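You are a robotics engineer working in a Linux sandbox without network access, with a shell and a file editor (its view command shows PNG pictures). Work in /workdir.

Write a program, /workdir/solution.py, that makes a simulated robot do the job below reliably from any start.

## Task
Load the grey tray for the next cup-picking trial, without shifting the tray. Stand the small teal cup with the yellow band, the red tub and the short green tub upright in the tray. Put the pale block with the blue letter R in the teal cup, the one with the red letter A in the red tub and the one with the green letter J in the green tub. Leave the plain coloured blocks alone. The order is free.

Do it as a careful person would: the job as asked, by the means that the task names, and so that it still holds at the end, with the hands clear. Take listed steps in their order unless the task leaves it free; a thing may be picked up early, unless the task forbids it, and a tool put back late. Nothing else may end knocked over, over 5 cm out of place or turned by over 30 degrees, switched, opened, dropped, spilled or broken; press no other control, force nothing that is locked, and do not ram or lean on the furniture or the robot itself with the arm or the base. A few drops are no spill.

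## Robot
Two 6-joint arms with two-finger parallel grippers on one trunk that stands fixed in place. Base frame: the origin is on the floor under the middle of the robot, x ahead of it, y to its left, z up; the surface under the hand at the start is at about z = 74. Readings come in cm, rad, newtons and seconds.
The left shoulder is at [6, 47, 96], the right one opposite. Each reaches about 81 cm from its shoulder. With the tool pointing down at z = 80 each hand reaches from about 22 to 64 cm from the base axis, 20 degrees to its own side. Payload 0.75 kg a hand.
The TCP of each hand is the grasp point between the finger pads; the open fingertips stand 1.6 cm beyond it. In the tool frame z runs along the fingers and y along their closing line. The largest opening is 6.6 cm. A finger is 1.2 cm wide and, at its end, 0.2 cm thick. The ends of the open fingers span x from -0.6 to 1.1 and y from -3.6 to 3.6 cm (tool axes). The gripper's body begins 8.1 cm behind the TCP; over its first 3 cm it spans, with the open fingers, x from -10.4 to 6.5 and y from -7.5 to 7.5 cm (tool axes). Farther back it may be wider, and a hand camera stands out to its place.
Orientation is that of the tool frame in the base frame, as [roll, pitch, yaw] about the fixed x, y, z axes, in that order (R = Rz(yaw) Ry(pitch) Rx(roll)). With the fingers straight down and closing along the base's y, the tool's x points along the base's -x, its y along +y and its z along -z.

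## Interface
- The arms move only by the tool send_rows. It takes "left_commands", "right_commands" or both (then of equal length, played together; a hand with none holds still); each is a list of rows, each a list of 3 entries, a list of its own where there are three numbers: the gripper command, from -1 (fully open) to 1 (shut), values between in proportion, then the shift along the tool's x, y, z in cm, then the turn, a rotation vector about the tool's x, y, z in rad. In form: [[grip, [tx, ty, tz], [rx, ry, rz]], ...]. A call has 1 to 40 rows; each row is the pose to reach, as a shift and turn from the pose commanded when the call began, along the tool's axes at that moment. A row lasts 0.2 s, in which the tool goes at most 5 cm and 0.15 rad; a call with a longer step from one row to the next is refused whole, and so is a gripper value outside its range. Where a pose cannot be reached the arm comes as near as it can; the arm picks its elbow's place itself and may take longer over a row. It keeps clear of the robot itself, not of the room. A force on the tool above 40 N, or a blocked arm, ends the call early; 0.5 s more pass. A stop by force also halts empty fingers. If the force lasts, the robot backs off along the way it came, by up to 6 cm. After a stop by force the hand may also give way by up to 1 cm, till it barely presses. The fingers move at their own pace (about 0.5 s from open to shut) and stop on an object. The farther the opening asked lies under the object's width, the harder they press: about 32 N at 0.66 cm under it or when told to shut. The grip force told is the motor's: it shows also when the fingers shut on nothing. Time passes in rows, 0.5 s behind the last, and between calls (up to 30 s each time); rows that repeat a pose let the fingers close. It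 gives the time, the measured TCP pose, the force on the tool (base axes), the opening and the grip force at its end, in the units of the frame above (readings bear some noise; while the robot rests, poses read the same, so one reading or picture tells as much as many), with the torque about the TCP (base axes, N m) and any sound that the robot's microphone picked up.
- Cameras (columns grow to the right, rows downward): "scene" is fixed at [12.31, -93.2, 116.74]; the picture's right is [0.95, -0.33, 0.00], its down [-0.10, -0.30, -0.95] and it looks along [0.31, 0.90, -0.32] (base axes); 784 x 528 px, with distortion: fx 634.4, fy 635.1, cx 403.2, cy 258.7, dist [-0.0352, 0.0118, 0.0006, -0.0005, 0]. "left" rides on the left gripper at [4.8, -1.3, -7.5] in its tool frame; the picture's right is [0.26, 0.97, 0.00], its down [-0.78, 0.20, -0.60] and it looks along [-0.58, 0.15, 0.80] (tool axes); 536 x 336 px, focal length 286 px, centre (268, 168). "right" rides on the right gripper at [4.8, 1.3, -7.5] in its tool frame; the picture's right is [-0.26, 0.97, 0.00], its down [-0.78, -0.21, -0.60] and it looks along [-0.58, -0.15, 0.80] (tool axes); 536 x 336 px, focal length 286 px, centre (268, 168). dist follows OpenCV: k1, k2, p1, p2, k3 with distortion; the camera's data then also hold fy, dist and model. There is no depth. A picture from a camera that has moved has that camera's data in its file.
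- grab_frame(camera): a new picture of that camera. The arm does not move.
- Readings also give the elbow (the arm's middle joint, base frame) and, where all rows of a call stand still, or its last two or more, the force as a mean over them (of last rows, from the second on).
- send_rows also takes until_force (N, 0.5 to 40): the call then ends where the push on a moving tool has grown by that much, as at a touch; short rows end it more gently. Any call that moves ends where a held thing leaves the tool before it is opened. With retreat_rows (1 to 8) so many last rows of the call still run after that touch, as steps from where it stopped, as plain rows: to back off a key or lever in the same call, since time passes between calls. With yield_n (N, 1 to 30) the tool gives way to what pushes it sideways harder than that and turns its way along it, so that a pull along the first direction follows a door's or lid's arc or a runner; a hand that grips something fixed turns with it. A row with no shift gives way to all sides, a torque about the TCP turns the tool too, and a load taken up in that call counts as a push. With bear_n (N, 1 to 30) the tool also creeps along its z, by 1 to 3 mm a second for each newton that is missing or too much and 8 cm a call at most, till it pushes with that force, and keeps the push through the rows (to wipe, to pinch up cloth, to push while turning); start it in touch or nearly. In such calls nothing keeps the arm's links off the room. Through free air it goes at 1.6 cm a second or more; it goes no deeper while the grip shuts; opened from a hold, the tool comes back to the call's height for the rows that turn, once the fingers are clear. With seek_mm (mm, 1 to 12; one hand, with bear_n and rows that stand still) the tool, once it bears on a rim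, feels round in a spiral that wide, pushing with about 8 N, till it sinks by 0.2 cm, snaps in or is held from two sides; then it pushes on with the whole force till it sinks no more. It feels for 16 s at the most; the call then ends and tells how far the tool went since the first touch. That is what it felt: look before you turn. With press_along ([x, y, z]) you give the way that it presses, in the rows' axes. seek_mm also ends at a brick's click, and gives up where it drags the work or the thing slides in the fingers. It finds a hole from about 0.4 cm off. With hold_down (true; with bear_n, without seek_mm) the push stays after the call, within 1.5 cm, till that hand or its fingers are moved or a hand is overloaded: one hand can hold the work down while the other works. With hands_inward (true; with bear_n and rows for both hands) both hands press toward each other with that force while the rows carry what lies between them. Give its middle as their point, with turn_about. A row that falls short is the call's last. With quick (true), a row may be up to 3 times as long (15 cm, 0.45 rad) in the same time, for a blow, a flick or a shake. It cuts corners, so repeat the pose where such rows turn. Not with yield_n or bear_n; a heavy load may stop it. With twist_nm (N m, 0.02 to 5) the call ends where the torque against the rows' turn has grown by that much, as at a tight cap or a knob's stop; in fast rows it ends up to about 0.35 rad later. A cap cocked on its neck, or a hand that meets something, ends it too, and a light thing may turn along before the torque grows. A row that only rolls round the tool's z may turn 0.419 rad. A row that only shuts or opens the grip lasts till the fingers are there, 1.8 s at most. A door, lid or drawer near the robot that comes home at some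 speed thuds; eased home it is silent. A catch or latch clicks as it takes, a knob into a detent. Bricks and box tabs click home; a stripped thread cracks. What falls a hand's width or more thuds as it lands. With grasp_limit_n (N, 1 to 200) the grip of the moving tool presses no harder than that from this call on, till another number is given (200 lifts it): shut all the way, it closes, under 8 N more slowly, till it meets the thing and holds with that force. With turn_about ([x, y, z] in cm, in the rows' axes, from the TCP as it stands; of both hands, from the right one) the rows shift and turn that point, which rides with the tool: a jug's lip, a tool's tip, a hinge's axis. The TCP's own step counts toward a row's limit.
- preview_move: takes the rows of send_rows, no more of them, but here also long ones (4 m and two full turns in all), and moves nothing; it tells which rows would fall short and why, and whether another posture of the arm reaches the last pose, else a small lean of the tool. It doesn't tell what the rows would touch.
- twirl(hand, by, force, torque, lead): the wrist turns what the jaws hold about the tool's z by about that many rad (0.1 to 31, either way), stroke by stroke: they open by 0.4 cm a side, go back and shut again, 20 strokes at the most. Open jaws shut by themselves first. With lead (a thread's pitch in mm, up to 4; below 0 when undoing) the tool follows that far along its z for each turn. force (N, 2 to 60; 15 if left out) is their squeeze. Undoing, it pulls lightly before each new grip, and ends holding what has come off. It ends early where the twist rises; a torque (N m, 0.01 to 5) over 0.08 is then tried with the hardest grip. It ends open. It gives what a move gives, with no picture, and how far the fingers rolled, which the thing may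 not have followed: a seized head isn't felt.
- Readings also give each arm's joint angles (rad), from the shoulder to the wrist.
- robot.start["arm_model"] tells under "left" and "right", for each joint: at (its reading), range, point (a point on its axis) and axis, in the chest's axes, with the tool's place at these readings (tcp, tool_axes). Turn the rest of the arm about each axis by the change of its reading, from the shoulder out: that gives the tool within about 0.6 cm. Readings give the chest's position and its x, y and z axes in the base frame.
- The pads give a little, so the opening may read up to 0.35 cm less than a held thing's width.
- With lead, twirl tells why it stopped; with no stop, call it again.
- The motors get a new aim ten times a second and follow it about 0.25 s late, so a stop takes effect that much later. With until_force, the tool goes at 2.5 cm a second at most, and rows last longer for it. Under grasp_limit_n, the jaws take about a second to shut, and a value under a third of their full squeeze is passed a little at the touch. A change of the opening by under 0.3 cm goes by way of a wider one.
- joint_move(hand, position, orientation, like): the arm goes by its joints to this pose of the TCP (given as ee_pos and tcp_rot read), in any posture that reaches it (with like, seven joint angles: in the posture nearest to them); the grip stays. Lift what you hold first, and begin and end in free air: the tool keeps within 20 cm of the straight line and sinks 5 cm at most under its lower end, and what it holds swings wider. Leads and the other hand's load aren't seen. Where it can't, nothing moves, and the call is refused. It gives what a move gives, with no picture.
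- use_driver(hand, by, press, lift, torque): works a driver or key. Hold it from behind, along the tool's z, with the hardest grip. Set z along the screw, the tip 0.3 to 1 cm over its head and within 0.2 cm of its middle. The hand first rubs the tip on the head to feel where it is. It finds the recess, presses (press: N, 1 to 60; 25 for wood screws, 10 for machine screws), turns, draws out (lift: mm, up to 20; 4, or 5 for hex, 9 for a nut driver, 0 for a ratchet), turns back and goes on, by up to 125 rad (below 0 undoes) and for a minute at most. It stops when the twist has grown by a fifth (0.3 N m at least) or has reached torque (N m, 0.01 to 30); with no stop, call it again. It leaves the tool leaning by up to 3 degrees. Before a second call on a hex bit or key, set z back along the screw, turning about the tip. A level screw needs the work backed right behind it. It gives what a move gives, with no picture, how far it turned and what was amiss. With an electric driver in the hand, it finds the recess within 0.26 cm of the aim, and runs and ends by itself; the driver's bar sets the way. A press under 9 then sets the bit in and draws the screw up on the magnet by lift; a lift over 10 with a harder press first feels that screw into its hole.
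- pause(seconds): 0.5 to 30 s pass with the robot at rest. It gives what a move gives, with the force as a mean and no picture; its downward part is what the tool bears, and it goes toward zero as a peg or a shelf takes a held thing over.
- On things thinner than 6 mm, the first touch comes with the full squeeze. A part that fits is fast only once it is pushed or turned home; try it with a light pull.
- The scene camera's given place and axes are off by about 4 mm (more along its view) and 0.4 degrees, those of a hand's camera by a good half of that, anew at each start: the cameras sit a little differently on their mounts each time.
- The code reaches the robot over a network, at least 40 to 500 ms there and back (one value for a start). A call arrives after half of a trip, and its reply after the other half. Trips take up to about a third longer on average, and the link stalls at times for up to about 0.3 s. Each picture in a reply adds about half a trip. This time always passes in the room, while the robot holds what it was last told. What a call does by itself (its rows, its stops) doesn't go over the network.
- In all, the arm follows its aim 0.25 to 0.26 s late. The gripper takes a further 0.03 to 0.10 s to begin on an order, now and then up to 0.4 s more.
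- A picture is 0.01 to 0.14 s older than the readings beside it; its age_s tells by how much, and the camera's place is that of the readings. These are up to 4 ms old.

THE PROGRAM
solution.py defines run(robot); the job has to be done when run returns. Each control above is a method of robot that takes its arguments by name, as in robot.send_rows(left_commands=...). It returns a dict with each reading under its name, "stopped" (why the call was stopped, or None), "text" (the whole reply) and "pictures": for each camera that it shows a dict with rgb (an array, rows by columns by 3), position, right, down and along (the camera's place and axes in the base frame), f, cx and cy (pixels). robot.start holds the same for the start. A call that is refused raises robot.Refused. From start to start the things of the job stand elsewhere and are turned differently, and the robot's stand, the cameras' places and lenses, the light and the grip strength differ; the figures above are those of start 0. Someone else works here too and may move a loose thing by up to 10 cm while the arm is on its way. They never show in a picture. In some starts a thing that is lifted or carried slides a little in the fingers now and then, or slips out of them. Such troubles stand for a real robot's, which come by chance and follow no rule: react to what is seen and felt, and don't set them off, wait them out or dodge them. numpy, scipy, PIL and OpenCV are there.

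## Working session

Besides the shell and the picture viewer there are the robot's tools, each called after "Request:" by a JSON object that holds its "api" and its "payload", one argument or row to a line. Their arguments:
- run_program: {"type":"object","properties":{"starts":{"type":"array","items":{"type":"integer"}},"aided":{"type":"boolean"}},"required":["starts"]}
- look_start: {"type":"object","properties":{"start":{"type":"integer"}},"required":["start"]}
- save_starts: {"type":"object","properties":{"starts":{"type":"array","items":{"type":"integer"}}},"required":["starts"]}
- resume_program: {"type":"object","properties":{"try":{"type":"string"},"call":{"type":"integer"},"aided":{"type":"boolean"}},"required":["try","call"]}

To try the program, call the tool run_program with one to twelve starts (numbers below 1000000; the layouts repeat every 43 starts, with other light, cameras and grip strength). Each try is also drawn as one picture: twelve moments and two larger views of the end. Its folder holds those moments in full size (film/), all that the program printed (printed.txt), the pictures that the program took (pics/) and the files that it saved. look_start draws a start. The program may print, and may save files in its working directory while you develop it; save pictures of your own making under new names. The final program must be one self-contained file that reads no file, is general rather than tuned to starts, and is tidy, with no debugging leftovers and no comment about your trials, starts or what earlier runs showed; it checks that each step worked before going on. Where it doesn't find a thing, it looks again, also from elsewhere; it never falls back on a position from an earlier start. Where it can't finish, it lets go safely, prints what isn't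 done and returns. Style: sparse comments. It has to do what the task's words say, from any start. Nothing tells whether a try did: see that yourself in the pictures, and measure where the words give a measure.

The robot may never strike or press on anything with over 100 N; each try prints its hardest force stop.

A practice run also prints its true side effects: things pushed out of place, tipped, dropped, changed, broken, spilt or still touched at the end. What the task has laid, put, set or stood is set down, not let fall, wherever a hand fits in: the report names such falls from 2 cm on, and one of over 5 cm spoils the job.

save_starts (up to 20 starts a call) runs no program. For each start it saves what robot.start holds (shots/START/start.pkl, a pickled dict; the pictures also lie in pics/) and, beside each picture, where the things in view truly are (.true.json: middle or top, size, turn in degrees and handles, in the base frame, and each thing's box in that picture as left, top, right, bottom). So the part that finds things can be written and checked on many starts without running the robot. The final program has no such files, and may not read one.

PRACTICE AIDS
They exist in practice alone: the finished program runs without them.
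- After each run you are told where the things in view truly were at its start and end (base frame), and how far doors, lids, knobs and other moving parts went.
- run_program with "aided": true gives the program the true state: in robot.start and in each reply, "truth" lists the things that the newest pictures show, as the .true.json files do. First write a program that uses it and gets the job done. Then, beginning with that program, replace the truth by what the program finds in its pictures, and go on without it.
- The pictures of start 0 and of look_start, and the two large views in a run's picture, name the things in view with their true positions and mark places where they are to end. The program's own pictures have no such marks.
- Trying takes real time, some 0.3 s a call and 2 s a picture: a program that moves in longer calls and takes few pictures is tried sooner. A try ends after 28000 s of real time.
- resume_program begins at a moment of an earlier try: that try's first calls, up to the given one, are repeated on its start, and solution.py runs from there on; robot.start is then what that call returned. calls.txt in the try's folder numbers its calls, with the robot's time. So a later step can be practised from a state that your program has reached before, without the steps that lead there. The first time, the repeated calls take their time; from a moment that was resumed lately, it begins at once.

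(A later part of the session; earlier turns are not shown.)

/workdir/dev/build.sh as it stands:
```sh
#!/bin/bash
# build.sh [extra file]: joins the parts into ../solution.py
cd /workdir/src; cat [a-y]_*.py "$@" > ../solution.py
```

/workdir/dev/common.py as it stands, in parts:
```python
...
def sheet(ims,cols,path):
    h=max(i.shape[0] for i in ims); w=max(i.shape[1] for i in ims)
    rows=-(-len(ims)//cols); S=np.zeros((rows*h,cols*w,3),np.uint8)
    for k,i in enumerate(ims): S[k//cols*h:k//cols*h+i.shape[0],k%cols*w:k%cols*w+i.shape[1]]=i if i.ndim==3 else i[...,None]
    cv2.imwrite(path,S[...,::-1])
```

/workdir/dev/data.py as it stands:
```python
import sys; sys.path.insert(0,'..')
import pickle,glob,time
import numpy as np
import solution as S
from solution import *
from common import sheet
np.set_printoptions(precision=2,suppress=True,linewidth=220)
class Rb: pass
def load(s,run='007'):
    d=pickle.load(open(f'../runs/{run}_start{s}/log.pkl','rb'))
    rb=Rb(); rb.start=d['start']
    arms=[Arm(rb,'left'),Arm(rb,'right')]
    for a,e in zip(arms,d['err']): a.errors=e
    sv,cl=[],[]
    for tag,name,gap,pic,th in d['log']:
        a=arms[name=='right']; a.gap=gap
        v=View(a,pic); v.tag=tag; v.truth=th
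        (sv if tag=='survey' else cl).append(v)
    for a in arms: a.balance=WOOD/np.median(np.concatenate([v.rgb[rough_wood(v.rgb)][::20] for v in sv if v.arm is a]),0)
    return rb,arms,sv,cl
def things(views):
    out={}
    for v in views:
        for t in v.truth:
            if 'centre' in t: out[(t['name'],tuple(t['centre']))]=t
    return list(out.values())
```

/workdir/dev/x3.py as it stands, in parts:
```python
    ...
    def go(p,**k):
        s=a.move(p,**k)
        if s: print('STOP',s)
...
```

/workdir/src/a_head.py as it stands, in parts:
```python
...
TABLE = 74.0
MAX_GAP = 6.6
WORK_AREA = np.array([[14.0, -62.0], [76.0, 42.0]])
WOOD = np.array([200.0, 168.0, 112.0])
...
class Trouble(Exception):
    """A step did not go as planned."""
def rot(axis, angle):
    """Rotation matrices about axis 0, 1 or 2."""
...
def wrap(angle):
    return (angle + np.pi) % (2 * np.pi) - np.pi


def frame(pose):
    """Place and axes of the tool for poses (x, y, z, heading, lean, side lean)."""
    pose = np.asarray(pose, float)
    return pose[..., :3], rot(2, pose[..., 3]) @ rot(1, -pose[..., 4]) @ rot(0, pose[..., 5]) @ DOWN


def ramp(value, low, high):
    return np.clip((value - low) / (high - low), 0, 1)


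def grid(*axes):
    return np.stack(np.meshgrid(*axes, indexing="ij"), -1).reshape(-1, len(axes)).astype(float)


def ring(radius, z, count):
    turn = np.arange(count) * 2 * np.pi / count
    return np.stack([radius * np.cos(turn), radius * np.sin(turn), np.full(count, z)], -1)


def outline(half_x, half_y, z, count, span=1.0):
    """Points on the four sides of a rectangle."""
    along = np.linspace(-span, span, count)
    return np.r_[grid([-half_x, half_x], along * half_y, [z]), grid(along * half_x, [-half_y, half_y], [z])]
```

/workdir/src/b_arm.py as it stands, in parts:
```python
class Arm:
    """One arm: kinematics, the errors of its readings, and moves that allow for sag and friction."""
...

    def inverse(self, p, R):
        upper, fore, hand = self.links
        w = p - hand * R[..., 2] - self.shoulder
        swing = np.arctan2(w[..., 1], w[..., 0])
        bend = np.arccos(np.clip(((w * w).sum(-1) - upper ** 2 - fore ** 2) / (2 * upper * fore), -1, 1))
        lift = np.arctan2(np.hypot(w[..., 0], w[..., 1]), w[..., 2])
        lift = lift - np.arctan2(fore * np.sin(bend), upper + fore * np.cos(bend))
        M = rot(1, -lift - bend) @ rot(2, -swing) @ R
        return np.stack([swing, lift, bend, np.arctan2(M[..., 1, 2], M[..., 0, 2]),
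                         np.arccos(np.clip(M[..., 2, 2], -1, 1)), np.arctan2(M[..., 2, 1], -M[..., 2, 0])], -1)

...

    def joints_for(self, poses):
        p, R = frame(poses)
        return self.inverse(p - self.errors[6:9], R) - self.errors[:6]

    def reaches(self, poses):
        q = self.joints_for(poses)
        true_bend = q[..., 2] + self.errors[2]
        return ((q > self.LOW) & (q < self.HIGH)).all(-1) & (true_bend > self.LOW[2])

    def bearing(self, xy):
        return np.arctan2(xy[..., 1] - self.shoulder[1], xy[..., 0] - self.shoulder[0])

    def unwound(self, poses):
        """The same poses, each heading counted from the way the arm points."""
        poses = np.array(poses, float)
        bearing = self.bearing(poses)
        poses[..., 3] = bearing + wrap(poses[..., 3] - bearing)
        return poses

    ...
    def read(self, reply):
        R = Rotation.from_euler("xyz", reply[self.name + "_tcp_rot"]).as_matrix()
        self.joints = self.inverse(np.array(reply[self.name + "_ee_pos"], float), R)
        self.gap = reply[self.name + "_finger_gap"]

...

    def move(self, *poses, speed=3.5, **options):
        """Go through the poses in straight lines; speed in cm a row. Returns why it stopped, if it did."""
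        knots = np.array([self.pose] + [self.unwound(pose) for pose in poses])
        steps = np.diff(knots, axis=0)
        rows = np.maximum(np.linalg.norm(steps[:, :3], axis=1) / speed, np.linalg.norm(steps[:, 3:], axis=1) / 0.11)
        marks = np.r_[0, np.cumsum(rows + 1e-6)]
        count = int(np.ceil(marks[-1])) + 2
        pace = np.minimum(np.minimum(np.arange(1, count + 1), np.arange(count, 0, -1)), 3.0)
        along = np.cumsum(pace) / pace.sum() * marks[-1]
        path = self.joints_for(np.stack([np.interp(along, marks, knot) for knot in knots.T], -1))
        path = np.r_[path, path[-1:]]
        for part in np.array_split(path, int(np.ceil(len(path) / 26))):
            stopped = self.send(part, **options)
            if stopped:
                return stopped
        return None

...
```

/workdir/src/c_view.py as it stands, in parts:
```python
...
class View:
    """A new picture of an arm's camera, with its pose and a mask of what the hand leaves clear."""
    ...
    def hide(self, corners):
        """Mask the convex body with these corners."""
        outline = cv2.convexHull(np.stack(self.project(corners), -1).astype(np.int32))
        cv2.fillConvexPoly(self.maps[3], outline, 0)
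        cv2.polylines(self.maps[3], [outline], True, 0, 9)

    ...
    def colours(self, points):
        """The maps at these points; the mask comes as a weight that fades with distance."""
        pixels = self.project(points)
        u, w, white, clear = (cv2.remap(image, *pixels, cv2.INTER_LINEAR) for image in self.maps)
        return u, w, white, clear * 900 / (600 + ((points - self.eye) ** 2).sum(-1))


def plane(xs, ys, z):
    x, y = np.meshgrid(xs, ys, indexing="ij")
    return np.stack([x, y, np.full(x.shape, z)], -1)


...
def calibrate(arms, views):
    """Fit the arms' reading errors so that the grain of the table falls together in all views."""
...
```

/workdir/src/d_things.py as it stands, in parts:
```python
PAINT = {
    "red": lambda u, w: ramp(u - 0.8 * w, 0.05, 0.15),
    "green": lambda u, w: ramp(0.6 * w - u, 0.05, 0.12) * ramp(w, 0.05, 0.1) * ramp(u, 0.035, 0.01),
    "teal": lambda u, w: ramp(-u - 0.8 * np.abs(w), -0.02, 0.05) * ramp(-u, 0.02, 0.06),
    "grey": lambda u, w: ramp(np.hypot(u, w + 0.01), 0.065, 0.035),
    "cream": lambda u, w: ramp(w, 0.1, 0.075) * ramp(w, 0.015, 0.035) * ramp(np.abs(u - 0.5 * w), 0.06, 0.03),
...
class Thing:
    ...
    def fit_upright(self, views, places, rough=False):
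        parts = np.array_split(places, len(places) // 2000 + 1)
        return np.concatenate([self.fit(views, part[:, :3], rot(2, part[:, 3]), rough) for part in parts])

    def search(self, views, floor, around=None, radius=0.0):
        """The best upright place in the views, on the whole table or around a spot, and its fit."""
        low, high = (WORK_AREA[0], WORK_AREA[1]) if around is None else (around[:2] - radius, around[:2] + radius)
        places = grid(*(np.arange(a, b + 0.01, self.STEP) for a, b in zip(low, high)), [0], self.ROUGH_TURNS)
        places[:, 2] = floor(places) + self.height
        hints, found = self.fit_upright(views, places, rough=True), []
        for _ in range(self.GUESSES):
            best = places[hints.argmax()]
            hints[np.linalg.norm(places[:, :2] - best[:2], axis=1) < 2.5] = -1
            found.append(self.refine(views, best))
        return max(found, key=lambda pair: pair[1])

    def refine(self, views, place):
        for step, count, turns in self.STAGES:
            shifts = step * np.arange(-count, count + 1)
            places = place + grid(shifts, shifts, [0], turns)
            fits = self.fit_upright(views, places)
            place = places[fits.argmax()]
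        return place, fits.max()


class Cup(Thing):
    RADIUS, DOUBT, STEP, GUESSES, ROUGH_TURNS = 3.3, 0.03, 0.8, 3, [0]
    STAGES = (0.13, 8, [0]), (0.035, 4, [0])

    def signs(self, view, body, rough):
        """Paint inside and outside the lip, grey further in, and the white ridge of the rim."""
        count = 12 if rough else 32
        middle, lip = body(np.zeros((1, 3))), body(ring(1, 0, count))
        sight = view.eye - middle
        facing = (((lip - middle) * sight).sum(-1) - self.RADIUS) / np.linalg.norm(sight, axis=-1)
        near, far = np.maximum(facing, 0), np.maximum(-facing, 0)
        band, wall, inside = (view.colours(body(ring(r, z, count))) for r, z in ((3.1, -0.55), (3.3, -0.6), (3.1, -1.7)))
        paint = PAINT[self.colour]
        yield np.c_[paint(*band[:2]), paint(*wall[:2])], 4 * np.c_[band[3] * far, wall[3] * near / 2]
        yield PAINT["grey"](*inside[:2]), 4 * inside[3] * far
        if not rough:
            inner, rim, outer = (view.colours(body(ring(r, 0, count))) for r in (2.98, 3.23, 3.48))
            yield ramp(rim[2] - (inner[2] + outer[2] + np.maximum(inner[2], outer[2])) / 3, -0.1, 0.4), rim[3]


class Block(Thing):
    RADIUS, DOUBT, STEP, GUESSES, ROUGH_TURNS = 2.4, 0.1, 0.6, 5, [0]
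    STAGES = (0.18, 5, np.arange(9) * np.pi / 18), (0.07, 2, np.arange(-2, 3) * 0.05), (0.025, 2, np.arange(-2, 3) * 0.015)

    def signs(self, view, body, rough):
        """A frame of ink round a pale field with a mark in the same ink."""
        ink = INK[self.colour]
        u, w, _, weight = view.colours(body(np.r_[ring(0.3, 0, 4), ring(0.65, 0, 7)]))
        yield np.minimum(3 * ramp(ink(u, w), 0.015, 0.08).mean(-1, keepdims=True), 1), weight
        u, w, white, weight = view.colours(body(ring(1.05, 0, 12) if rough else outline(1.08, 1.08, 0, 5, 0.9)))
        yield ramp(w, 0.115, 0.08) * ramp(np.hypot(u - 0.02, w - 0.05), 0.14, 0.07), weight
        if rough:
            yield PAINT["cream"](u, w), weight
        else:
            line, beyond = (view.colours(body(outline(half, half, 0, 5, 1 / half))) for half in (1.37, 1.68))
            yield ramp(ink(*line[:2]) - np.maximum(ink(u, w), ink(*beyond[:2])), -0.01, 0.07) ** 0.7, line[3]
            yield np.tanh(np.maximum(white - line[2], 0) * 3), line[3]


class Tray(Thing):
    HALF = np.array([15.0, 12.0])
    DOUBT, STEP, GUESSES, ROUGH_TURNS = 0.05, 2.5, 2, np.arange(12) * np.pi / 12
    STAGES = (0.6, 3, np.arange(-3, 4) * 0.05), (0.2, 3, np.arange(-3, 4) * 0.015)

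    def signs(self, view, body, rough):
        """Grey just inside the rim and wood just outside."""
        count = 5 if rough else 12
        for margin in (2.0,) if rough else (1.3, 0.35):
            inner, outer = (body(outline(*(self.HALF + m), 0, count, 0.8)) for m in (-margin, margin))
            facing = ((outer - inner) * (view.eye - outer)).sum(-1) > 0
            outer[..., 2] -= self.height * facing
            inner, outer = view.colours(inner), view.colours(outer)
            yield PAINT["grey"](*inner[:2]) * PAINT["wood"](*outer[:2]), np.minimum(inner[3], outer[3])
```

```bash
cd /workdir/src && python - <<'EOF'
s=open('b_arm.py').read()
s=s.replace("def inverse(self, p, R):","def inverse(self, p, R, least_bend=0.0):")
s=s.replace("""        lift = np.arctan2(np.hypot""","""        bend = np.maximum(bend, least_bend)
        lift = np.arctan2(np.hypot""")
a=s.index("    def joints_for"); b=s.index("    def bearing")
s=s[:a]+'''    def joints_for(self, poses):
        p, R = frame(poses)
        return self.inverse(p - self.errors[6:9], R, self.LOW[2] - 0.03) - self.errors[:6]

    def strain(self, poses):
        """A cost that grows toward the joints' limits and the robot's own body, and is endless beyond them."""
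        q = self.joints_for(poses)
        room = np.minimum(q - self.LOW, self.HIGH - q).min(-1)
        cost = 3 * ramp(room, 0.35, 0) ** 2 + 0.1 * q[..., 5] ** 2 + ramp(poses[..., 0], 22, 18)
        return np.where((room > 0) & (poses[..., 0] > 17) & (np.abs(poses[..., 1]) < 62), cost, np.inf)

'''+s[b:]
a=s.index("    def move(")
s=s[:a]+'''    def move(self, *poses, speed=3.5, retries=0):
        """Go through the poses in straight lines, at a speed in cm a row. Friction alone can stop it: hence retries."""
        knots = np.array([self.pose] + [self.unwound(pose) for pose in poses])
        steps = np.diff(knots, axis=0)
        rows = np.maximum(np.linalg.norm(steps[:, :3], axis=1) / speed, np.linalg.norm(steps[:, 3:], axis=1) / 0.11)
        marks = np.r_[0, np.cumsum(rows + 1e-6)]
        count = int(np.ceil(marks[-1])) + 2
        pace = np.minimum(np.minimum(np.arange(1, count + 1), np.arange(count, 0, -1)), 3.0)
        along = np.cumsum(pace) / pace.sum() * marks[-1]
        path = self.joints_for(np.stack([np.interp(along, marks, knot) for knot in knots.T], -1))
        path = np.r_[path, path[-1:]]
        while len(path):
            stopped = self.send(path[:30])
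            if not stopped:
                path = path[30:]
            elif "force" in stopped and retries:
                retries -= 1
                path = path[np.linalg.norm(path - self.joints, axis=1).argmin():]
            else:
                raise Trouble(f"the {self.name} hand was stopped: {stopped}")

    def settle(self, pose, tolerance=0.15, tries=3):
        """Work off what sag and friction have left over. Returns the miss that remains."""
        miss = np.linalg.norm((self.pose - pose)[:3])
        for _ in range(tries):
            if miss < tolerance:
                break
            if self.send([self.joints_for(pose)] * 2):
                raise Trouble(f"the {self.name} hand was stopped")
            miss = np.linalg.norm((self.pose - pose)[:3])
        return miss

    def grip(self, opening, rows=3):
        self.opening = opening
        self.send([self.joints] * rows)

    def travel(self, pose):
        """Go to the pose with the fingertips above everything on the table."""
        here, height = self.pose, min(max(self.pose[2], pose[2], TRAVEL_Z), TRAVEL_Z + 2)
        rise, sink = here + UP * max(height - here[2], 0), pose + UP * max(height - pose[2], 0)
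        near = np.linalg.norm((here - pose)[:2]) < 6 and here[2] > LOOK_Z - 1
        self.move(*([pose] if near else [rise, sink, pose]), retries=3)


'''
open('b_arm.py','w').write(s)
s=open('a_head.py').read()
s=s.replace("MAX_GAP = 6.6\n","LOOK_Z, TRAVEL_Z = 86.0, 87.5\nMAX_GAP = 6.6\nUP = np.array([0.0, 0, 1, 0, 0, 0])\n")
open('a_head.py','w').write(s)

s=open('d_things.py').read()
s=s.replace('''        for _ in range(self.GUESSES):
            best = places[hints.argmax()]
            hints[np.linalg.norm(places[:, :2] - best[:2], axis=1) < 2.5] = -1
            found.append(self.refine(views, best))
        return max(found, key=lambda pair: pair[1])
''','''        while len(found) < self.GUESSES and hints.max() > 0.02:
            best = places[hints.argmax()]
            hints[np.linalg.norm(places[:, :2] - best[:2], axis=1) < 2] = 0
            found.append(self.refine(views, best))
        return max(found, key=lambda pair: pair[1], default=(None, 0.0))
''')
s=s.replace('''        return place, fits.max()

''','''        return place, fits.max()

    def body(self, points, place=None):
        place = self.place if place is None else place
        return place[:3] + points @ rot(2, place[3]).T

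''')
s=s.replace('''    RADIUS, DOUBT, STEP, GUESSES, ROUGH_TURNS = 3.3, 0.03, 0.8, 3, [0]
    STAGES = (0.13, 8, [0]), (0.035, 4, [0])
''','''    SURE, DOUBT, STEP, GUESSES, ROUGH_TURNS = 0.3, 0.03, 0.8, 3, [0]
    STAGES = (0.13, 8, [0]), (0.035, 4, [0])
    RADIUS, OPENING, GAPS = 3.3, 3.0, (0.08, 1.5)
    LEANS, LEAN_COST, SIDES = (0, 0.2, 0.35, 0.5, 0.65), 2.0, (3.2, -3.2)

    def __init__(self, name, colour, height, block):
        super().__init__(name, colour, height)
        self.block, self.bite = block, min(2.1, height - 4.25)

    def posts(self):
        return np.array([[*self.place[:3], self.RADIUS]])

    def corners(self):
        return np.r_[ring(self.RADIUS, 0, 12), ring(self.RADIUS, -self.height, 12)]

    def headings(self, place):
        return HEADINGS

    def shows_block(self, view):
        """Whether a block lies in the cup; None where the view does not reach down to it."""
        top = self.body(np.concatenate([ring(r, 3.9 - self.height, int(r * 14)) for r in (0.4, 0.9, 1.4, 1.9)]))
        mouth = top + (view.eye - top) * (self.place[2] - top[:, 2:]) / (view.eye[2] - top[:, 2:])
        u, w, _, weight = view.colours(mouth[None])
        weight = weight * (np.linalg.norm(mouth - self.place[:3], axis=1) < 2.8)
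        if (weight > 0.3).mean() < 0.45:
            return None
        return (np.maximum(PAINT["cream"](u, w), PAINT["wood"](u, w)) * weight).sum() > 0.08 * weight.sum()
''')
s=s.replace('''    RADIUS, DOUBT, STEP, GUESSES, ROUGH_TURNS = 2.4, 0.1, 0.6, 5, [0]
''','''    SURE, DOUBT, STEP, GUESSES, ROUGH_TURNS = 0.24, 0.07, 0.5, 5, [0]
''')
s=s.replace('''np.arange(-2, 3) * 0.015)

    def signs(self, view, body, rough):
        """A frame''','''np.arange(-2, 3) * 0.015)
    RADIUS, OPENING, GAPS = 2.4, 5.0, (2.9, 3.7)
    LEANS, LEAN_COST, SIDES = (0, 0.15, -0.15, 0.3, -0.3), 20.0, (0,)

    def __init__(self, name, colour):
        super().__init__(name, colour, 3.4)
        self.bite, self.inside = 1.2, False

    def posts(self):
        return np.c_[self.body(grid([-0.9, 0.9], [-0.9, 0.9], [0])), [0.9] * 4]

    def corners(self):
        return grid([-1.7, 1.7], [-1.7, 1.7], [0, -self.height])

    def headings(self, place):
        return place[3] + np.arange(4) * np.pi / 2

    def signs(self, view, body, rough):
        """A frame''')
s=s.replace('''            yield PAINT["cream"](u, w), weight
''','''            yield ramp(white - view.colours(body(ring(1.7, 0, 12)))[2], 0, 0.25), weight
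''')
s=s.replace('''    DOUBT, STEP, GUESSES, ROUGH_TURNS = 0.05, 2.5, 2, np.arange(12) * np.pi / 12
    STAGES = (0.6, 3, np.arange(-3, 4) * 0.05), (0.2, 3, np.arange(-3, 4) * 0.015)
''','''    SURE, DOUBT, STEP, GUESSES, ROUGH_TURNS = 0.45, 0.06, 2.5, 2, np.arange(12) * np.pi / 12
    STAGES = (0.6, 3, np.arange(-3, 4) * 0.05), (0.2, 3, np.arange(-3, 4) * 0.015)

    def posts(self):
        rim = self.body(outline(*(self.HALF - 0.6), 0, 25))
        return np.c_[rim, np.full(len(rim), 0.7)]

    def slots(self):
        return self.body(grid(np.linspace(-8.5, 8.5, 5), [-5.5, 0, 5.5], [0]))[:, :2]

    def contains(self, places, margin=0.0):
        inside = (places[..., :2] - self.place[:2]) @ rot(2, self.place[3])[:2, :2]
        return (np.abs(inside) < self.HALF - margin).all(-1)
''')
s=s.replace('INK = {','HEADINGS = np.arange(20) * np.pi / 10\nINK = {')
open('d_things.py','w').write(s)
EOF
cat > e_table.py <<'EOF'
class Table:
    """What is known of the things on the table."""

    def __init__(self):
        self.tray = Tray("grey tray", "grey", 3.5)
        self.cups = [Cup("red tub", "red", 8.1, Block("block A", "red")),
                     Cup("teal cup", "teal", 8.1, Block("block R", "blue")),
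                     Cup("green tub", "green", 5.6, Block("block J", "green"))]
        self.clutter, self.bare = np.zeros((0, 4)), np.zeros((0, 2))

    def things(self):
        """The cups and blocks that stand by themselves."""
        return self.cups + [cup.block for cup in self.cups if not cup.block.inside]

    def floor(self, places):
        return TABLE + 0.3 * self.tray.contains(places)

    def posts(self, *ignored):
        """All obstacles as upright cylinders: x, y, top, radius."""
        known = [thing for thing in [self.tray] + self.things() if thing.place is not None and thing not in ignored]
        return np.concatenate([self.clutter] + [thing.posts() for thing in known])

    def in_tray(self, cup):
        return cup.place is not None and self.tray.contains(cup.place, 4.2)

    def chart(self, views):
        """Find everything anew in a round of views."""
        place, fit = self.tray.search(views, lambda places: TABLE)
        if fit < self.tray.SURE:
            raise Trouble("the tray was not found")
        self.tray.place = place
        for thing in self.things():
            place, fit = thing.search(views, self.floor)
            thing.place = place if fit > 0.6 * thing.SURE else None
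        self.carve(views)

    def carve(self, views):
        """Whatever hides the wood in every view, and is no thing of the job, counts as clutter."""
        xs, ys = (np.arange(*span) for span in WORK_AREA.T)
        levels = TABLE + np.array([0, 1.5, 3, 4.5, 6.5, 8.5, 11])
        wood, seen = np.zeros((2, len(levels), len(xs), len(ys)), bool)
        for view, (k, z) in product(views, enumerate(levels)):
            u, w, white, weight = view.colours(plane(xs, ys, z))
            seen[k] |= weight > 0.15
            wood[k] |= (weight > 0.15) & (PAINT["wood"](u, w) > 0.6) & (white > 3.9)
        top = np.zeros(wood[0].shape, np.uint8)
        cv2.fillConvexPoly(top, cv2.convexHull(np.argwhere(ndimage.binary_erosion(wood[0]))[:, ::-1]), 1)
        cells, known = plane(xs, ys, 0)[..., :2], self.tray.contains(plane(xs, ys, 0), -2.0)
        for thing in self.things():
            if thing.place is not None:
                known |= np.linalg.norm(cells - thing.place[:2], axis=-1) < thing.RADIUS + 2
        solid = np.cumprod(seen & ~wood, axis=0).sum(0) * (top & ~known)
        taken = ndimage.binary_opening(solid > 1, np.ones((2, 2)))
        heights = levels[np.minimum(solid[taken], len(levels) - 1)]
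        self.clutter = np.c_[cells[taken], heights, np.full(len(heights), 0.7)]
        self.bare = cells[::2, ::2][ndimage.binary_erosion(top & (seen[0] | known), iterations=5)[::2, ::2]]

    def observe(self, views, wanted=None, held=None):
        """Take in what the views show. Returns whether the wanted thing was seen."""
        found = False
        for thing in self.things():
            if thing is not held:
                place, fit = thing.search(views, self.floor, thing.place, 12)
                if fit > thing.SURE and (thing is wanted or thing.place is None or apart(place, thing.place) > 0.8):
                    thing.place, found = place, found or thing is wanted
                    if isinstance(thing, Cup) and held is None:
                        self.look_into(thing, views)
        return found

    @staticmethod
    def look_into(cup, views):
        answers = [answer for answer in map(cup.shows_block, views) if answer is not None]
        if answers and any(answers) != cup.block.inside:
            cup.block.inside, cup.block.place = any(answers), None

    def tray_moved(self, views):
        fit = self.tray.search(views, lambda places: TABLE, self.tray.place, 12.5)[1]
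        return fit > self.tray.SURE and self.tray.fit_upright(views, self.tray.place[None])[0] < 0.4 * fit


def apart(first, second):
    return np.linalg.norm(first[..., :2] - second[..., :2], axis=-1)


def clearance(points, posts):
    """The least distance of each set of points from the posts and from the robot's platform."""
    least = np.maximum(points[..., 0] - PLATFORM[0], points[..., 2] - PLATFORM[1]).min(-1)
    for k, group in enumerate(points):
        near = posts[cdist(posts[:, :2], group[::4, :2]).min(1) < 8]
        if len(near):
            aside = cdist(group[:, :2], near[:, :2]) - near[:, 3]
            least[k] = min(least[k], np.maximum(aside, group[:, 2:] - near[:, 2]).min())
    return least


EOF
cat > f_plan.py <<'EOF'
def hand_points(opening):
    """Points on the outside of the fingers, the gripper's body and its camera, in the tool's axes."""
    points = [grid([-10.4, -5, 0, 6.5], [-7.5, -2.5, 2.5, 7.5], [-8.1]), grid([3.5, 6.5], [-3, 0, 3], [-6])]
    for rise in (0, 1, 2, 3.5, 5.4, 7.5):
        x, y = min(0.6 + 0.39 * rise, 2.7), opening / 2 + min(0.3 + 0.45 * rise, 2.9)
        points.append(grid([-x, 0, x], [-y, y], [1.6 - rise]))
    return np.concatenate(points)


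def tool_poses(places, headings, lean, offset):
    """Poses that put the point at this offset in the tool's axes on the places."""
    places, headings, lean = np.broadcast_arrays(places[..., :3], np.asarray(headings)[..., None], np.asarray(lean)[..., None])
    poses = np.concatenate([places, headings[..., :1], lean[..., :1], 0 * lean[..., :1]], -1)
    poses[..., :3] -= frame(poses)[1] @ offset
    return poses


def in_base(poses, points):
    p, R = frame(poses)
    return p[..., None, :] + points @ np.swapaxes(R, -1, -2)


def vantage(arm, place, heading, lean, offset):
    """The reachable pose nearest to this heading and lean that has the place at that offset in the tool's axes."""
    turns, leans = grid(np.arange(-9, 10) * 0.3, np.arange(-2, 5) * 0.15).T
    poses = tool_poses(place, heading + turns, np.minimum(lean + leans, 0.7), offset)
    poses[:, 2] = np.maximum(poses[:, 2], LOOK_Z)
    cost = arm.strain(poses) + np.abs(turns) + 3 * np.abs(leans)
    return poses[cost.argmin()] if np.isfinite(cost.min()) else None


class Hold:
    """A way for one arm to take a thing: a block across its faces, a cup by its wall."""

    def __init__(self, arm, thing, lean, side):
        self.arm, self.thing, self.lean = arm, thing, lean
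        self.up = frame([0, 0, 0, 0, lean, 0])[1][2]
        self.offset = np.array([0.3, side, 1.6 - thing.bite / 2 / np.cos(lean)]) + self.up * thing.bite / 2
        self.pick = self.put = self.goal = self.cup = None

    def poses(self, places, headings):
        return tool_poses(places, headings, self.lean, self.offset)

    def strain(self, places, headings=HEADINGS):
        """For each place and heading, the cost of reaching it and of lifting from it."""
        poses = self.poses(places[:, None], headings)
        return (self.arm.strain(poses) + self.arm.strain(poses + 6 * UP) + self.thing.LEAN_COST * self.lean ** 2) / 2

    def best(self, places, headings, posts):
        """The cost, place and heading where the hand has most ease and room."""
        cost = self.strain(places, headings).ravel()
        order = np.argsort(cost)[:60]
        k, turn = np.divmod(order, len(headings))
        room = clearance(in_base(self.poses(places[k], headings[turn]), hand_points(self.thing.OPENING)), posts)
        cost = cost[order] + 2 * ramp(room, 1.6, 0.3) + 8 * np.maximum(0.3 - room, 0)
        return cost.min(), places[k[cost.argmin()]], headings[turn[cost.argmin()]]


class Planner:
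    def __init__(self, arms, table):
        self.arms, self.table = arms, table

    def holds(self, thing):
        return [Hold(arm, thing, lean, side) for arm, lean, side in product(self.arms, thing.LEANS, thing.SIDES)]

    def spots(self, thing, xy):
        """Those of these spots where the thing can stand with room around it."""
        places = np.c_[xy, self.table.floor(xy) + thing.height, np.zeros(len(xy))]
        posts = self.table.posts(thing)
        return places[(cdist(xy, posts[:, :2]) - posts[:, 3]).min(1) > thing.RADIUS + 1.3]

    def move(self, thing, goals, cup=None):
        """The cost and hold of the best way to bring the thing to one of the goals."""
        best = np.inf, None
        posts = self.table.posts(thing, cup)
        for hold in self.holds(thing) if len(goals) else ():
            first, _, hold.pick = hold.best(thing.place[None], thing.headings(thing.place), posts)
            if first < best[0]:
                second, hold.goal, hold.put = hold.best(goals, HEADINGS, posts)
                hold.cup = cup
                if first + second < best[0]:
                    best = first + second, hold
        return best

    def effort(self, thing, starts, goals):
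        """The strain of moving the thing from each start to each goal, obstacles aside."""
        return np.min([hold.strain(starts).min(1)[:, None] + hold.strain(goals).min(1) for hold in self.holds(thing)], 0)

    def relay(self, thing, onward):
        """Move the thing to a bare spot from where it is easy to go on."""
        spots = self.spots(thing, self.table.bare[~self.table.tray.contains(self.table.bare)])
        spots = spots[(spots[:, 0] > 26) & (apart(spots, thing.place) > 4)]
        if not len(spots):
            return np.inf, None
        cost = self.effort(thing, thing.place[None], spots)[0] + onward(spots) + 0.02 * apart(spots, thing.place)
        first, hold = self.move(thing, spots[np.argsort(cost)[:3]])
        return first + cost.min() + 3, hold

    def next_move(self, cup):
        """The block goes in while the cup is within easy reach; then the cup goes to the tray."""
        block = cup.block
        if block.inside:
            slots = self.spots(cup, self.table.tray.slots())
            plans = [self.move(cup, slots)]
            if plans[0][0] > EASY and len(slots):
                plans.append(self.relay(cup, lambda spots: self.effort(cup, spots, slots).min(1)))
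        else:
            mouth = cup.place[None] - [0, 0, DIP - block.bite, 0]
            plans = [self.move(block, mouth, cup)]
            if plans[0][0] > EASY:
                plans.append(self.relay(block, lambda spots: self.effort(block, spots, mouth)[:, 0]))
                plans.append(self.relay(cup, lambda spots: np.minimum(
                    self.effort(block, block.place[None], spots)[0], self.effort(block, spots, spots[:1] * 0 + SHARED)[:, 0] + 5)))
        return min(plans, key=lambda plan: plan[0])


EOF
sed -i 's/^MAX_GAP = 6.6/PLATFORM = 18.0, 83.0  # front edge and top of what the arms stand on\nSHARED = np.array([28.0, 0, 77.4, 0])  # a place that both arms reach with ease\nDIP = 1.5  # how far the fingertips fit into a cup with a block between them\nEASY = 4.0\nMAX_GAP = 6.6/' a_head.py
cat > g_job.py <<'EOF'
SURVEY = {
    "left": [(25, 5, 104, -0.3, -0.2, -0.2), (29, 21, 105, -0.3, -0.4, 0), (36, 26, 96, 0.4, -0.2, 0.2),
             (39, 12, 101, -0.5, -0.2, -0.2), (45, 13, 94, -0.6, 0.1, 0), (39, 6, 99, -2.4, -0.3, 0.2),
             (35, 26, 101, -1.8, -0.3, 0.1)],
    "right": [(30, -42, 105, 0.1, -0.4, 0.1), (47, -35, 101, -0.3, -0.3, 0), (37, -29, 95, -0.5, -0.2, 0),
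              (31, -17, 105, 0.3, -0.4, 0.2), (51, -28, 96, 0.8, 0, -0.1), (45, -18, 101, 2.4, -0.3, -0.1),
              (25, -46, 103, 1.5, -0.3, 0)],
}
CLOSE, WIDE, AHEAD = np.array([-3.0, 0, 8.5]), np.array([-9.0, 0, 20]), np.array([-11.0, 0, 9])


class Job:
    def __init__(self, robot):
        self.arms = [Arm(robot, "left"), Arm(robot, "right")]
        self.table = Table()
        self.planner = Planner(self.arms, self.table)
        self.hold = None
        self.charted = False

    def park(self, arm):
        home = np.array([28, 44 * arm.side, 104, 0, 0, 0], float)
        if np.linalg.norm((arm.pose - home)[:3]) > 3:
            arm.travel(home)

    def use(self, arm):
        self.park(self.arms[arm is self.arms[0]])

    def tour(self, arm, jitter=0.0):
        """Views of one arm's side of the table."""
        self.use(arm)
        arm.opening = MAX_GAP
        for pose in SURVEY[arm.name]:
            arm.travel(pose + jitter * np.array([0, arm.side, -1, 0.15, 0.02, 0]))
            yield View(arm)

    def survey(self, jitter):
        views = [view for arm in self.arms for view in self.tour(arm, jitter)]
        if not all(arm.errors.any() for arm in self.arms):
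            calibrate(self.arms, views)
        self.table.chart(views)
        self.charted = True

    def view(self, arm):
        """A view with what the hand holds masked out."""
        view = View(arm)
        if self.hold:
            pose = arm.pose
            view.hide(self.hold.thing.body(self.hold.thing.corners(), np.r_[in_base(pose, self.hold.offset[None])[0], pose[3]]))
        return view

    def look(self, arm, wanted):
        views = [self.view(arm)]
        if self.table.tray_moved(views):
            self.charted = False
            raise Trouble("the tray has been moved")
        return self.table.observe(views, wanted, self.hold and self.hold.thing)

    def look_from(self, arm, thing, heading, lean, offset):
        pose = vantage(arm, thing.place, heading, lean, offset)
        if pose is None:
            return False
        self.use(arm)
        arm.travel(pose)
        return self.look(arm, thing)

    def nearer_first(self, place):
        return sorted(self.arms, key=lambda arm: apart(place, arm.shoulder))

    def find_again(self, thing):
        """Look for a thing from above its last place, from several sides."""
        arm = self.nearer_first(thing.place)[0]
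        arm.opening = MAX_GAP
        for turn in (0, 1.0, -1.0):
            if self.look_from(arm, thing, arm.bearing(thing.place) + turn, -0.15, WIDE):
                return True
        thing.place = None
        return False

    def pick(self, hold):
        arm, thing, planned = hold.arm, hold.thing, hold.thing.place
        arm.opening = MAX_GAP
        seen = self.look_from(arm, thing, hold.pick, hold.lean, CLOSE)
        for rise, speed in ((thing.bite + 1.5, 2.5), (0, 1.0)):
            if not seen:
                self.find_again(thing)
            if not seen or apart(thing.place, planned) > 1.2:
                raise Trouble(f"the {thing.name} is not where it was")
            headings = thing.headings(thing.place)
            pose = hold.poses(thing.place, headings[np.abs(wrap(headings - hold.pick)).argmin()])
            arm.opening = thing.OPENING
            arm.move(pose + rise * UP, speed=speed, retries=int(rise > 0))
            if rise:
                seen = self.look(arm, thing)
        if arm.settle(pose, 0.2) > 0.6:
            raise Trouble(f"the hand does not get down to the {thing.name}")
        arm.grip(0, 2)
        if not thing.GAPS[0] < arm.gap < thing.GAPS[1]:
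            raise Trouble(f"the fingers missed the {thing.name}")
        p, R = frame(arm.pose)
        hold.offset[::2] = ((thing.place[:3] - p) @ R)[::2]
        self.hold = hold

    def carry(self, goal, heading, hover):
        """Take the held thing to above the goal, as low as what stands on the way allows."""
        hold, posts = self.hold, self.table.posts(self.hold.thing)
        arm, thing, pose = hold.arm, hold.thing, hold.arm.pose
        start = in_base(pose, hold.offset[None])[0]
        way = goal[:2] - start[:2]
        t = np.linspace(0, 1, int(np.linalg.norm(way)) + 4)
        headings = pose[3] + t * (arm.unwound(hold.poses(goal, heading))[3] - pose[3])
        routes = []
        for bow in (0, 4, -4, 8, -8):
            xy = start[:2] + t[:, None] * way + bow * np.sin(np.pi * t)[:, None] * [-way[1], way[0]] / (np.linalg.norm(way) + 1)
            xy[1:-1, 0] = np.maximum(xy[1:-1, 0], PLATFORM[0] + 5.5)
            over = cdist(xy, posts[:, :2]) - posts[:, 3] < thing.RADIUS + 1.5
            z = np.maximum((over * posts[:, 2]).max(1), TABLE + 3.5) + thing.height + 1.5
            hand = in_base(hold.poses(np.c_[xy, z], headings), hand_points(arm.gap))
            z += np.maximum(1.2 - clearance(hand, posts), 0) * 2.5
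            z[-1] = max(z[-1], goal[2] + hover)
            z = (z - 0.8 * cdist(xy, xy)).max(1)
            poses = hold.poses(np.c_[xy, z], headings)
            routes.append((z.mean() + 0.15 * abs(bow) + np.minimum(arm.strain(poses), 30).mean(), poses))
        poses = min(routes, key=lambda route: route[0])[1]
        arm.move(poses[0], speed=1.5, retries=1)
        self.check_hold()
        arm.settle(poses[0], 0.6, 1)
        arm.move(*poses[1:], speed=2.5, retries=2)
        self.check_hold()

    def check_hold(self):
        if self.hold.arm.gap < self.hold.thing.GAPS[0]:
            raise Trouble(f"the {self.hold.thing.name} slipped out")

    def let_go(self, place):
        hold, self.hold = self.hold, None
        arm = hold.arm
        hold.thing.place = np.r_[place[:3], arm.pose[3]]
        arm.grip(min(arm.gap + (0.6 if hold.cup else 1.6), MAX_GAP), 3)
        arm.move(arm.pose + (hold.thing.bite + 2.5) * UP, speed=1.2, retries=1)
        arm.opening = MAX_GAP

    def set_down(self, goal, heading):
        hold = self.hold
        pose = hold.poses(goal, heading)
        hold.arm.move(pose + 1.5 * UP, speed=1.5)
        hold.arm.move(pose - 0.1 * UP, speed=0.5)
        hold.arm.settle(pose - 0.1 * UP, 0.25, 2)
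        self.let_go(goal)

    def shift(self, hold):
        """Stand the held thing on its goal."""
        self.carry(hold.goal, hold.put, 3.0)
        self.look(hold.arm, None)
        self.set_down(hold.goal, hold.put)
        if not self.look_from(hold.arm, hold.thing, hold.put, max(hold.lean - 0.15, 0), CLOSE):
            self.find_again(hold.thing)

    def drop_in(self, hold):
        """Lower the held block into its cup as far as the fingers fit, and let go."""
        arm, block, cup = hold.arm, hold.thing, hold.cup
        mouth = cup.place - [0, 0, DIP - block.bite, 0]
        self.carry(mouth, hold.put, block.height + 2)
        for rise in (block.height + 2, 0):
            place, fit = cup.refine([self.view(arm)], cup.place)
            print("   cup check", rise, place - cup.place, fit, arm.gap)
            if fit < 0.15:
                raise Trouble(f"the {cup.name} is not where it was")
            cup.place = place
            if rise:
                pose = hold.poses(place - [0, 0, DIP - block.bite, 0], hold.put)
                arm.settle(pose + rise * UP)
                arm.move(pose, speed=0.8)
                if arm.settle(pose, 0.2, 2) > 0.6:
                    raise Trouble(f"the {block.name} does not go in")
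        self.check_hold()
        self.let_go(cup.place)
        block.inside = True
        if not self.look_from(arm, cup, hold.put, hold.lean, CLOSE + [1.5, 0, 0]):
            self.find_again(cup)

    def recover(self):
        """After trouble: put back what is still held, raise the hand, and see where the thing is."""
        hold = self.hold
        if hold and hold.arm.gap >= hold.thing.GAPS[0]:
            self.carry(hold.thing.place, hold.pick, 3.0)
            self.set_down(hold.thing.place, hold.pick)
        elif hold:
            hold.thing.place = np.r_[in_base(hold.arm.pose, hold.offset[None])[0, :2], hold.thing.place[2:]]
        self.hold = None
        for arm in self.arms:
            if arm.pose[2] < LOOK_Z - 1:
                arm.grip(max(arm.opening, 2.0))
                arm.move(arm.pose + (LOOK_Z - arm.pose[2]) * UP, speed=1.5, retries=1)
        if hold:
            self.find_again(hold.thing)
            if hold.cup and hold.cup.place is not None:
                self.find_again(hold.cup)

    def unfinished(self):
        return [cup for cup in self.table.cups if not (self.table.in_tray(cup) and cup.block.inside)]

    def step(self):
        plans = []
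        for cup in self.unfinished():
            if cup.place is not None and (cup.block.inside or cup.block.place is not None):
                plans.append(self.planner.next_move(cup))
                if plans[-1][0] < EASY:
                    break
        cost, hold = min(plans, key=lambda plan: plan[0], default=(np.inf, None))
        if not np.isfinite(cost):
            self.charted = False
            raise Trouble("nothing that is left to do is in sight and in reach")
        print("plan", hold.thing.name, hold.arm.name, round(cost, 2), hold.lean, hold.offset[1], hold.goal, hold.pick, hold.put)
        self.pick(hold)
        if hold.cup:
            self.drop_in(hold)
        else:
            self.shift(hold)

    def inspect(self):
        """A last look at each cup."""
        for cup in self.table.cups:
            self.find_again(cup)

    def work(self):
        surveys = 0
        for _ in range(30):
            try:
                self.recover()
                if not self.charted:
                    if surveys == 4:
                        break
                    surveys += 1
                    self.survey(surveys - 1)
                if self.unfinished():
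                    self.step()
                else:
                    self.inspect()
                    if not self.unfinished():
                        break
            except Trouble as trouble:
                print("Trying again:", trouble)
        for arm in self.arms:
            self.park(arm)


def run(robot):
    job = Job(robot)
    job.work()
    print([cup.name for cup in job.unfinished()])
EOF
cd ../dev; cat > dbg.py <<'EOF'


# ---- development logging ----
import pickle as _pk, time as _tm
_LOG=[]; _run=run
def run(robot):
    np.set_printoptions(precision=2,suppress=True,linewidth=200)
    out=open('trace.txt','w'); last={}
    def P(*a): print(*a,file=out); out.flush()
    g=globals(); import builtins
    def pr(*a): builtins.print(*a); P('>>',*a)
    g['print']=pr
    sr,gf=robot.send_rows,robot.grab_frame
    state={'t':0}
    def tr(r):
        s=[]
        for t in r.get('truth') or []:
            if 'centre' not in t: continue
            c=np.array(t['centre']); L=last.setdefault(t['name'],[])
            if not any(np.linalg.norm(c-o[0])<0.15 and abs(t.get('tilt',0)-o[1])<2 for o in L):
                if L: s.append(f"{t['name'][:9]} {t['centre']} y{t.get('yaw')} t{t.get('tilt')}")
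                if t['name']!='letter block': L.clear()
                L.append((c,t.get('tilt',0)))
        return ' | '.join(s)
    def send(**k):
        r=sr(**k); h=[x for x in k if x.endswith('_commands')][0][:-9]; state['t']=r['time']
        P(f"{r['time']:6.1f} {h[0]} n{len(k[h+'_commands']):2d} {np.array(r[h+'_ee_pos'])} gap {r[h+'_finger_gap']} F{np.array(r[h+'_contact_force'])}",r['stopped'] or '',tr(r))
        return r
    def grab(camera):
        r=gf(camera=camera); state['truth']=r.get('truth'); P('       picture',len(_LOG),tr(r)); return r
    class R:
        start=robot.start; Refused=robot.Refused
        send_rows=staticmethod(send); grab_frame=staticmethod(grab)
    vi=View.__init__
    def init(self,arm,picture=None):
        vi(self,arm,picture); _LOG.append(('survey' if not arm.errors.any() else 'look',arm.name,arm.gap,self.picture,state.get('truth'))); state[arm.name]=arm
    View.__init__=init
    st=Arm.settle
    def settle(self,pose,*a):
        e0=(self.pose-pose)[:3]; m=st(self,pose,*a); P('       settle',e0,'->',(self.pose-pose)[:3]); return m
    Arm.settle=settle
    ob=Table.observe
    def observe(self,views,wanted=None,held=None):
        f=ob(self,views,wanted,held)
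        if wanted is not None and wanted.place is not None: P('       saw' if f else '       MISSED',wanted.name,wanted.place,wanted.fit_upright(views,wanted.place[None]),[wanted.shows_block(v) for v in views] if isinstance(wanted,Cup) else '')
        return f
    Table.observe=observe
    try: _run(R)
    finally:
        P('cpu',_tm.process_time())
        _pk.dump(dict(log=_LOG,err=[state[n].errors for n in ('left','right')],start=robot.start),open('log.pkl','wb'))
EOF
./build.sh ../dev/dbg.py
cat > e21.py <<'EOF'
from data import *
ims=[]
for s in [int(x) for x in sys.argv[1:]]:
    rb,arms,sv,cl=load(s)
    T=Table(); t0=time.time(); T.chart(sv); t1=time.time()
    print(s,[(t.name,None if t.place is None else round(float(t.fit_upright(sv,t.place[None])[0]),2)) for t in T.things()],len(T.clutter),round(t1-t0,1))
    im=np.full((62*6,104*6,3),255,np.uint8); pt=lambda p:(int((42-p[1])*6),int((76-p[0])*6))
    for p in T.bare: cv2.circle(im,pt(p),1,(180,180,180),-1)
    for p in T.posts(): cv2.circle(im,pt(p),int(p[3]*6),tuple(int(c) for c in cv2.applyColorMap(np.uint8([[(p[2]-74)*23]]),cv2.COLORMAP_JET)[0,0][::-1]),-1)
    for t in things(sv): cv2.drawMarker(im,pt(t['centre']),(0,0,0),0,8)
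    P=Planner(arms,T)
    for k in range(9):
        un=[c for c in T.cups if not (T.in_tray(c) and c.block.inside)]
        if not un: break
        t0=time.time(); cost,h=P.next_move(un[0])
        if h is None: print('   none'); break
        print(f'   {h.thing.name:9s} {h.arm.name:5s} cost {cost:.2f} lean {h.lean} side {h.offset[1]} from {h.thing.place[:2]} to {h.goal[:2]} pick {wrap(h.pick):.2f} put {wrap(h.put):.2f}', 'in' if h.cup else '',round(time.time()-t0,1))
        cv2.arrowedLine(im,pt(h.thing.place),pt(h.goal),(0,0,0),1,tipLength=.05)
        if h.cup: h.thing.inside=True
        else: h.thing.place=h.goal
    ims.append(im)
sheet(ims,3,f'../pics/p{sys.argv[1]}.png')
EOF
(python e21.py 0 1 2 3 4 5 > /tmp/o1 & python e21.py 6 7 8 9 10 11 > /tmp/o2; wait); cat /tmp/o1 /tmp/o2
```

```text
0 [('red tub', 0.74), ('teal cup', 0.8), ('green tub', 0.68), ('block A', 0.69), ('block R', 0.39), ('block J', 0.43)] 123 20.3
   block A   left  cost 0.02 lean 0 side 0.0 from [26.84  9.87] to [42.13  5.61] pick -0.79 put -0.94 in 0.0
   red tub   right cost 0.40 lean 0.35 side 3.2 from [42.13  5.61] to [47.5  -8.31] pick 0.63 put 0.63  0.1
   block R   right cost 0.99 lean 0 side 0.0 from [ 31.84 -17.59] to [ 48.76 -38.04] pick -2.97 put 0.00 in 0.0
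   teal cup  right cost 0.00 lean 0 side 3.2 from [ 48.76 -38.04] to [ 52.4  -25.49] pick 0.00 put 0.31  0.1
   block J   right cost 0.41 lean 0 side 0.0 from [ 24.66 -20.37] to [ 35.64 -44.91] pick 2.93 put 0.00 in 0.0
   green tub right cost 0.00 lean 0 side -3.2 from [ 35.64 -44.91] to [ 41.55 -20.85] pick 0.00 put 0.63  0.1
1 [('red tub', 0.74), ('teal cup', 0.76), ('green tub', 0.77), ('block A', 0.63), ('block R', 0.46), ('block J', 0.51)] 150 18.9
   block A   left  cost 0.50 lean -0.15 side 0.0 from [23.75 19.87] to [39.51 19.73] pick -0.06 put -0.63 in 0.0
   red tub   left  cost 0.18 lean 0.2 side -3.2 from [39.51 19.73] to [41.4 -2.7] pick -0.63 put -0.31  0.1
   block R   right cost 0.02 lean 0 side 0.0 from [ 28.37 -15.11] to [ 47.31 -34.67] pick 1.45 put 0.31 in 0.0
   teal cup  right cost 0.00 lean 0 side -3.2 from [ 47.31 -34.67] to [ 52.4 -19.7] pick 0.31 put 0.63  0.1
   block J   right cost 2.12 lean -0.15 side 0.0 from [21.77  1.92] to [ 33.5  -32.53] pick -0.30 put 0.63 in 0.0
   green tub right cost 0.00 lean 0 side -3.2 from [ 33.5  -32.53] to [ 41.4 -19.7] pick 0.63 put 0.63  0.1
2 [('red tub', 0.86), ('teal cup', 0.73), ('green tub', 0.73), ('block A', 0.7), ('block R', 0.53), ('block J', 0.61)] 114 13.8
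   block A   left  cost 2.04 lean 0.3 side 0.0 from [39.73  7.87] to [53.84  6.54] pick -1.03 put -0.63 in 0.0
   red tub   left  cost 1.05 lean 0.65 side 3.2 from [53.84  6.54] to [46.  -7.4] pick -0.31 put -1.26  0.1
   block R   right cost 0.65 lean 0 side 0.0 from [ 35.29 -10.32] to [ 38.67 -44.03] pick 2.78 put 0.00 in 0.0
   teal cup  right cost 0.00 lean 0 side 3.2 from [ 38.67 -44.03] to [ 46.  -15.9] pick 0.00 put 0.63  0.1
   block J   right cost 0.21 lean 0 side 0.0 from [ 26.07 -12.21] to [ 25.07 -44.63] pick 2.17 put 0.31 in 0.0
   green tub right cost 0.07 lean 0 side -3.2 from [ 25.07 -44.63] to [ 51.5 -24.4] pick 0.00 put 0.63  0.0
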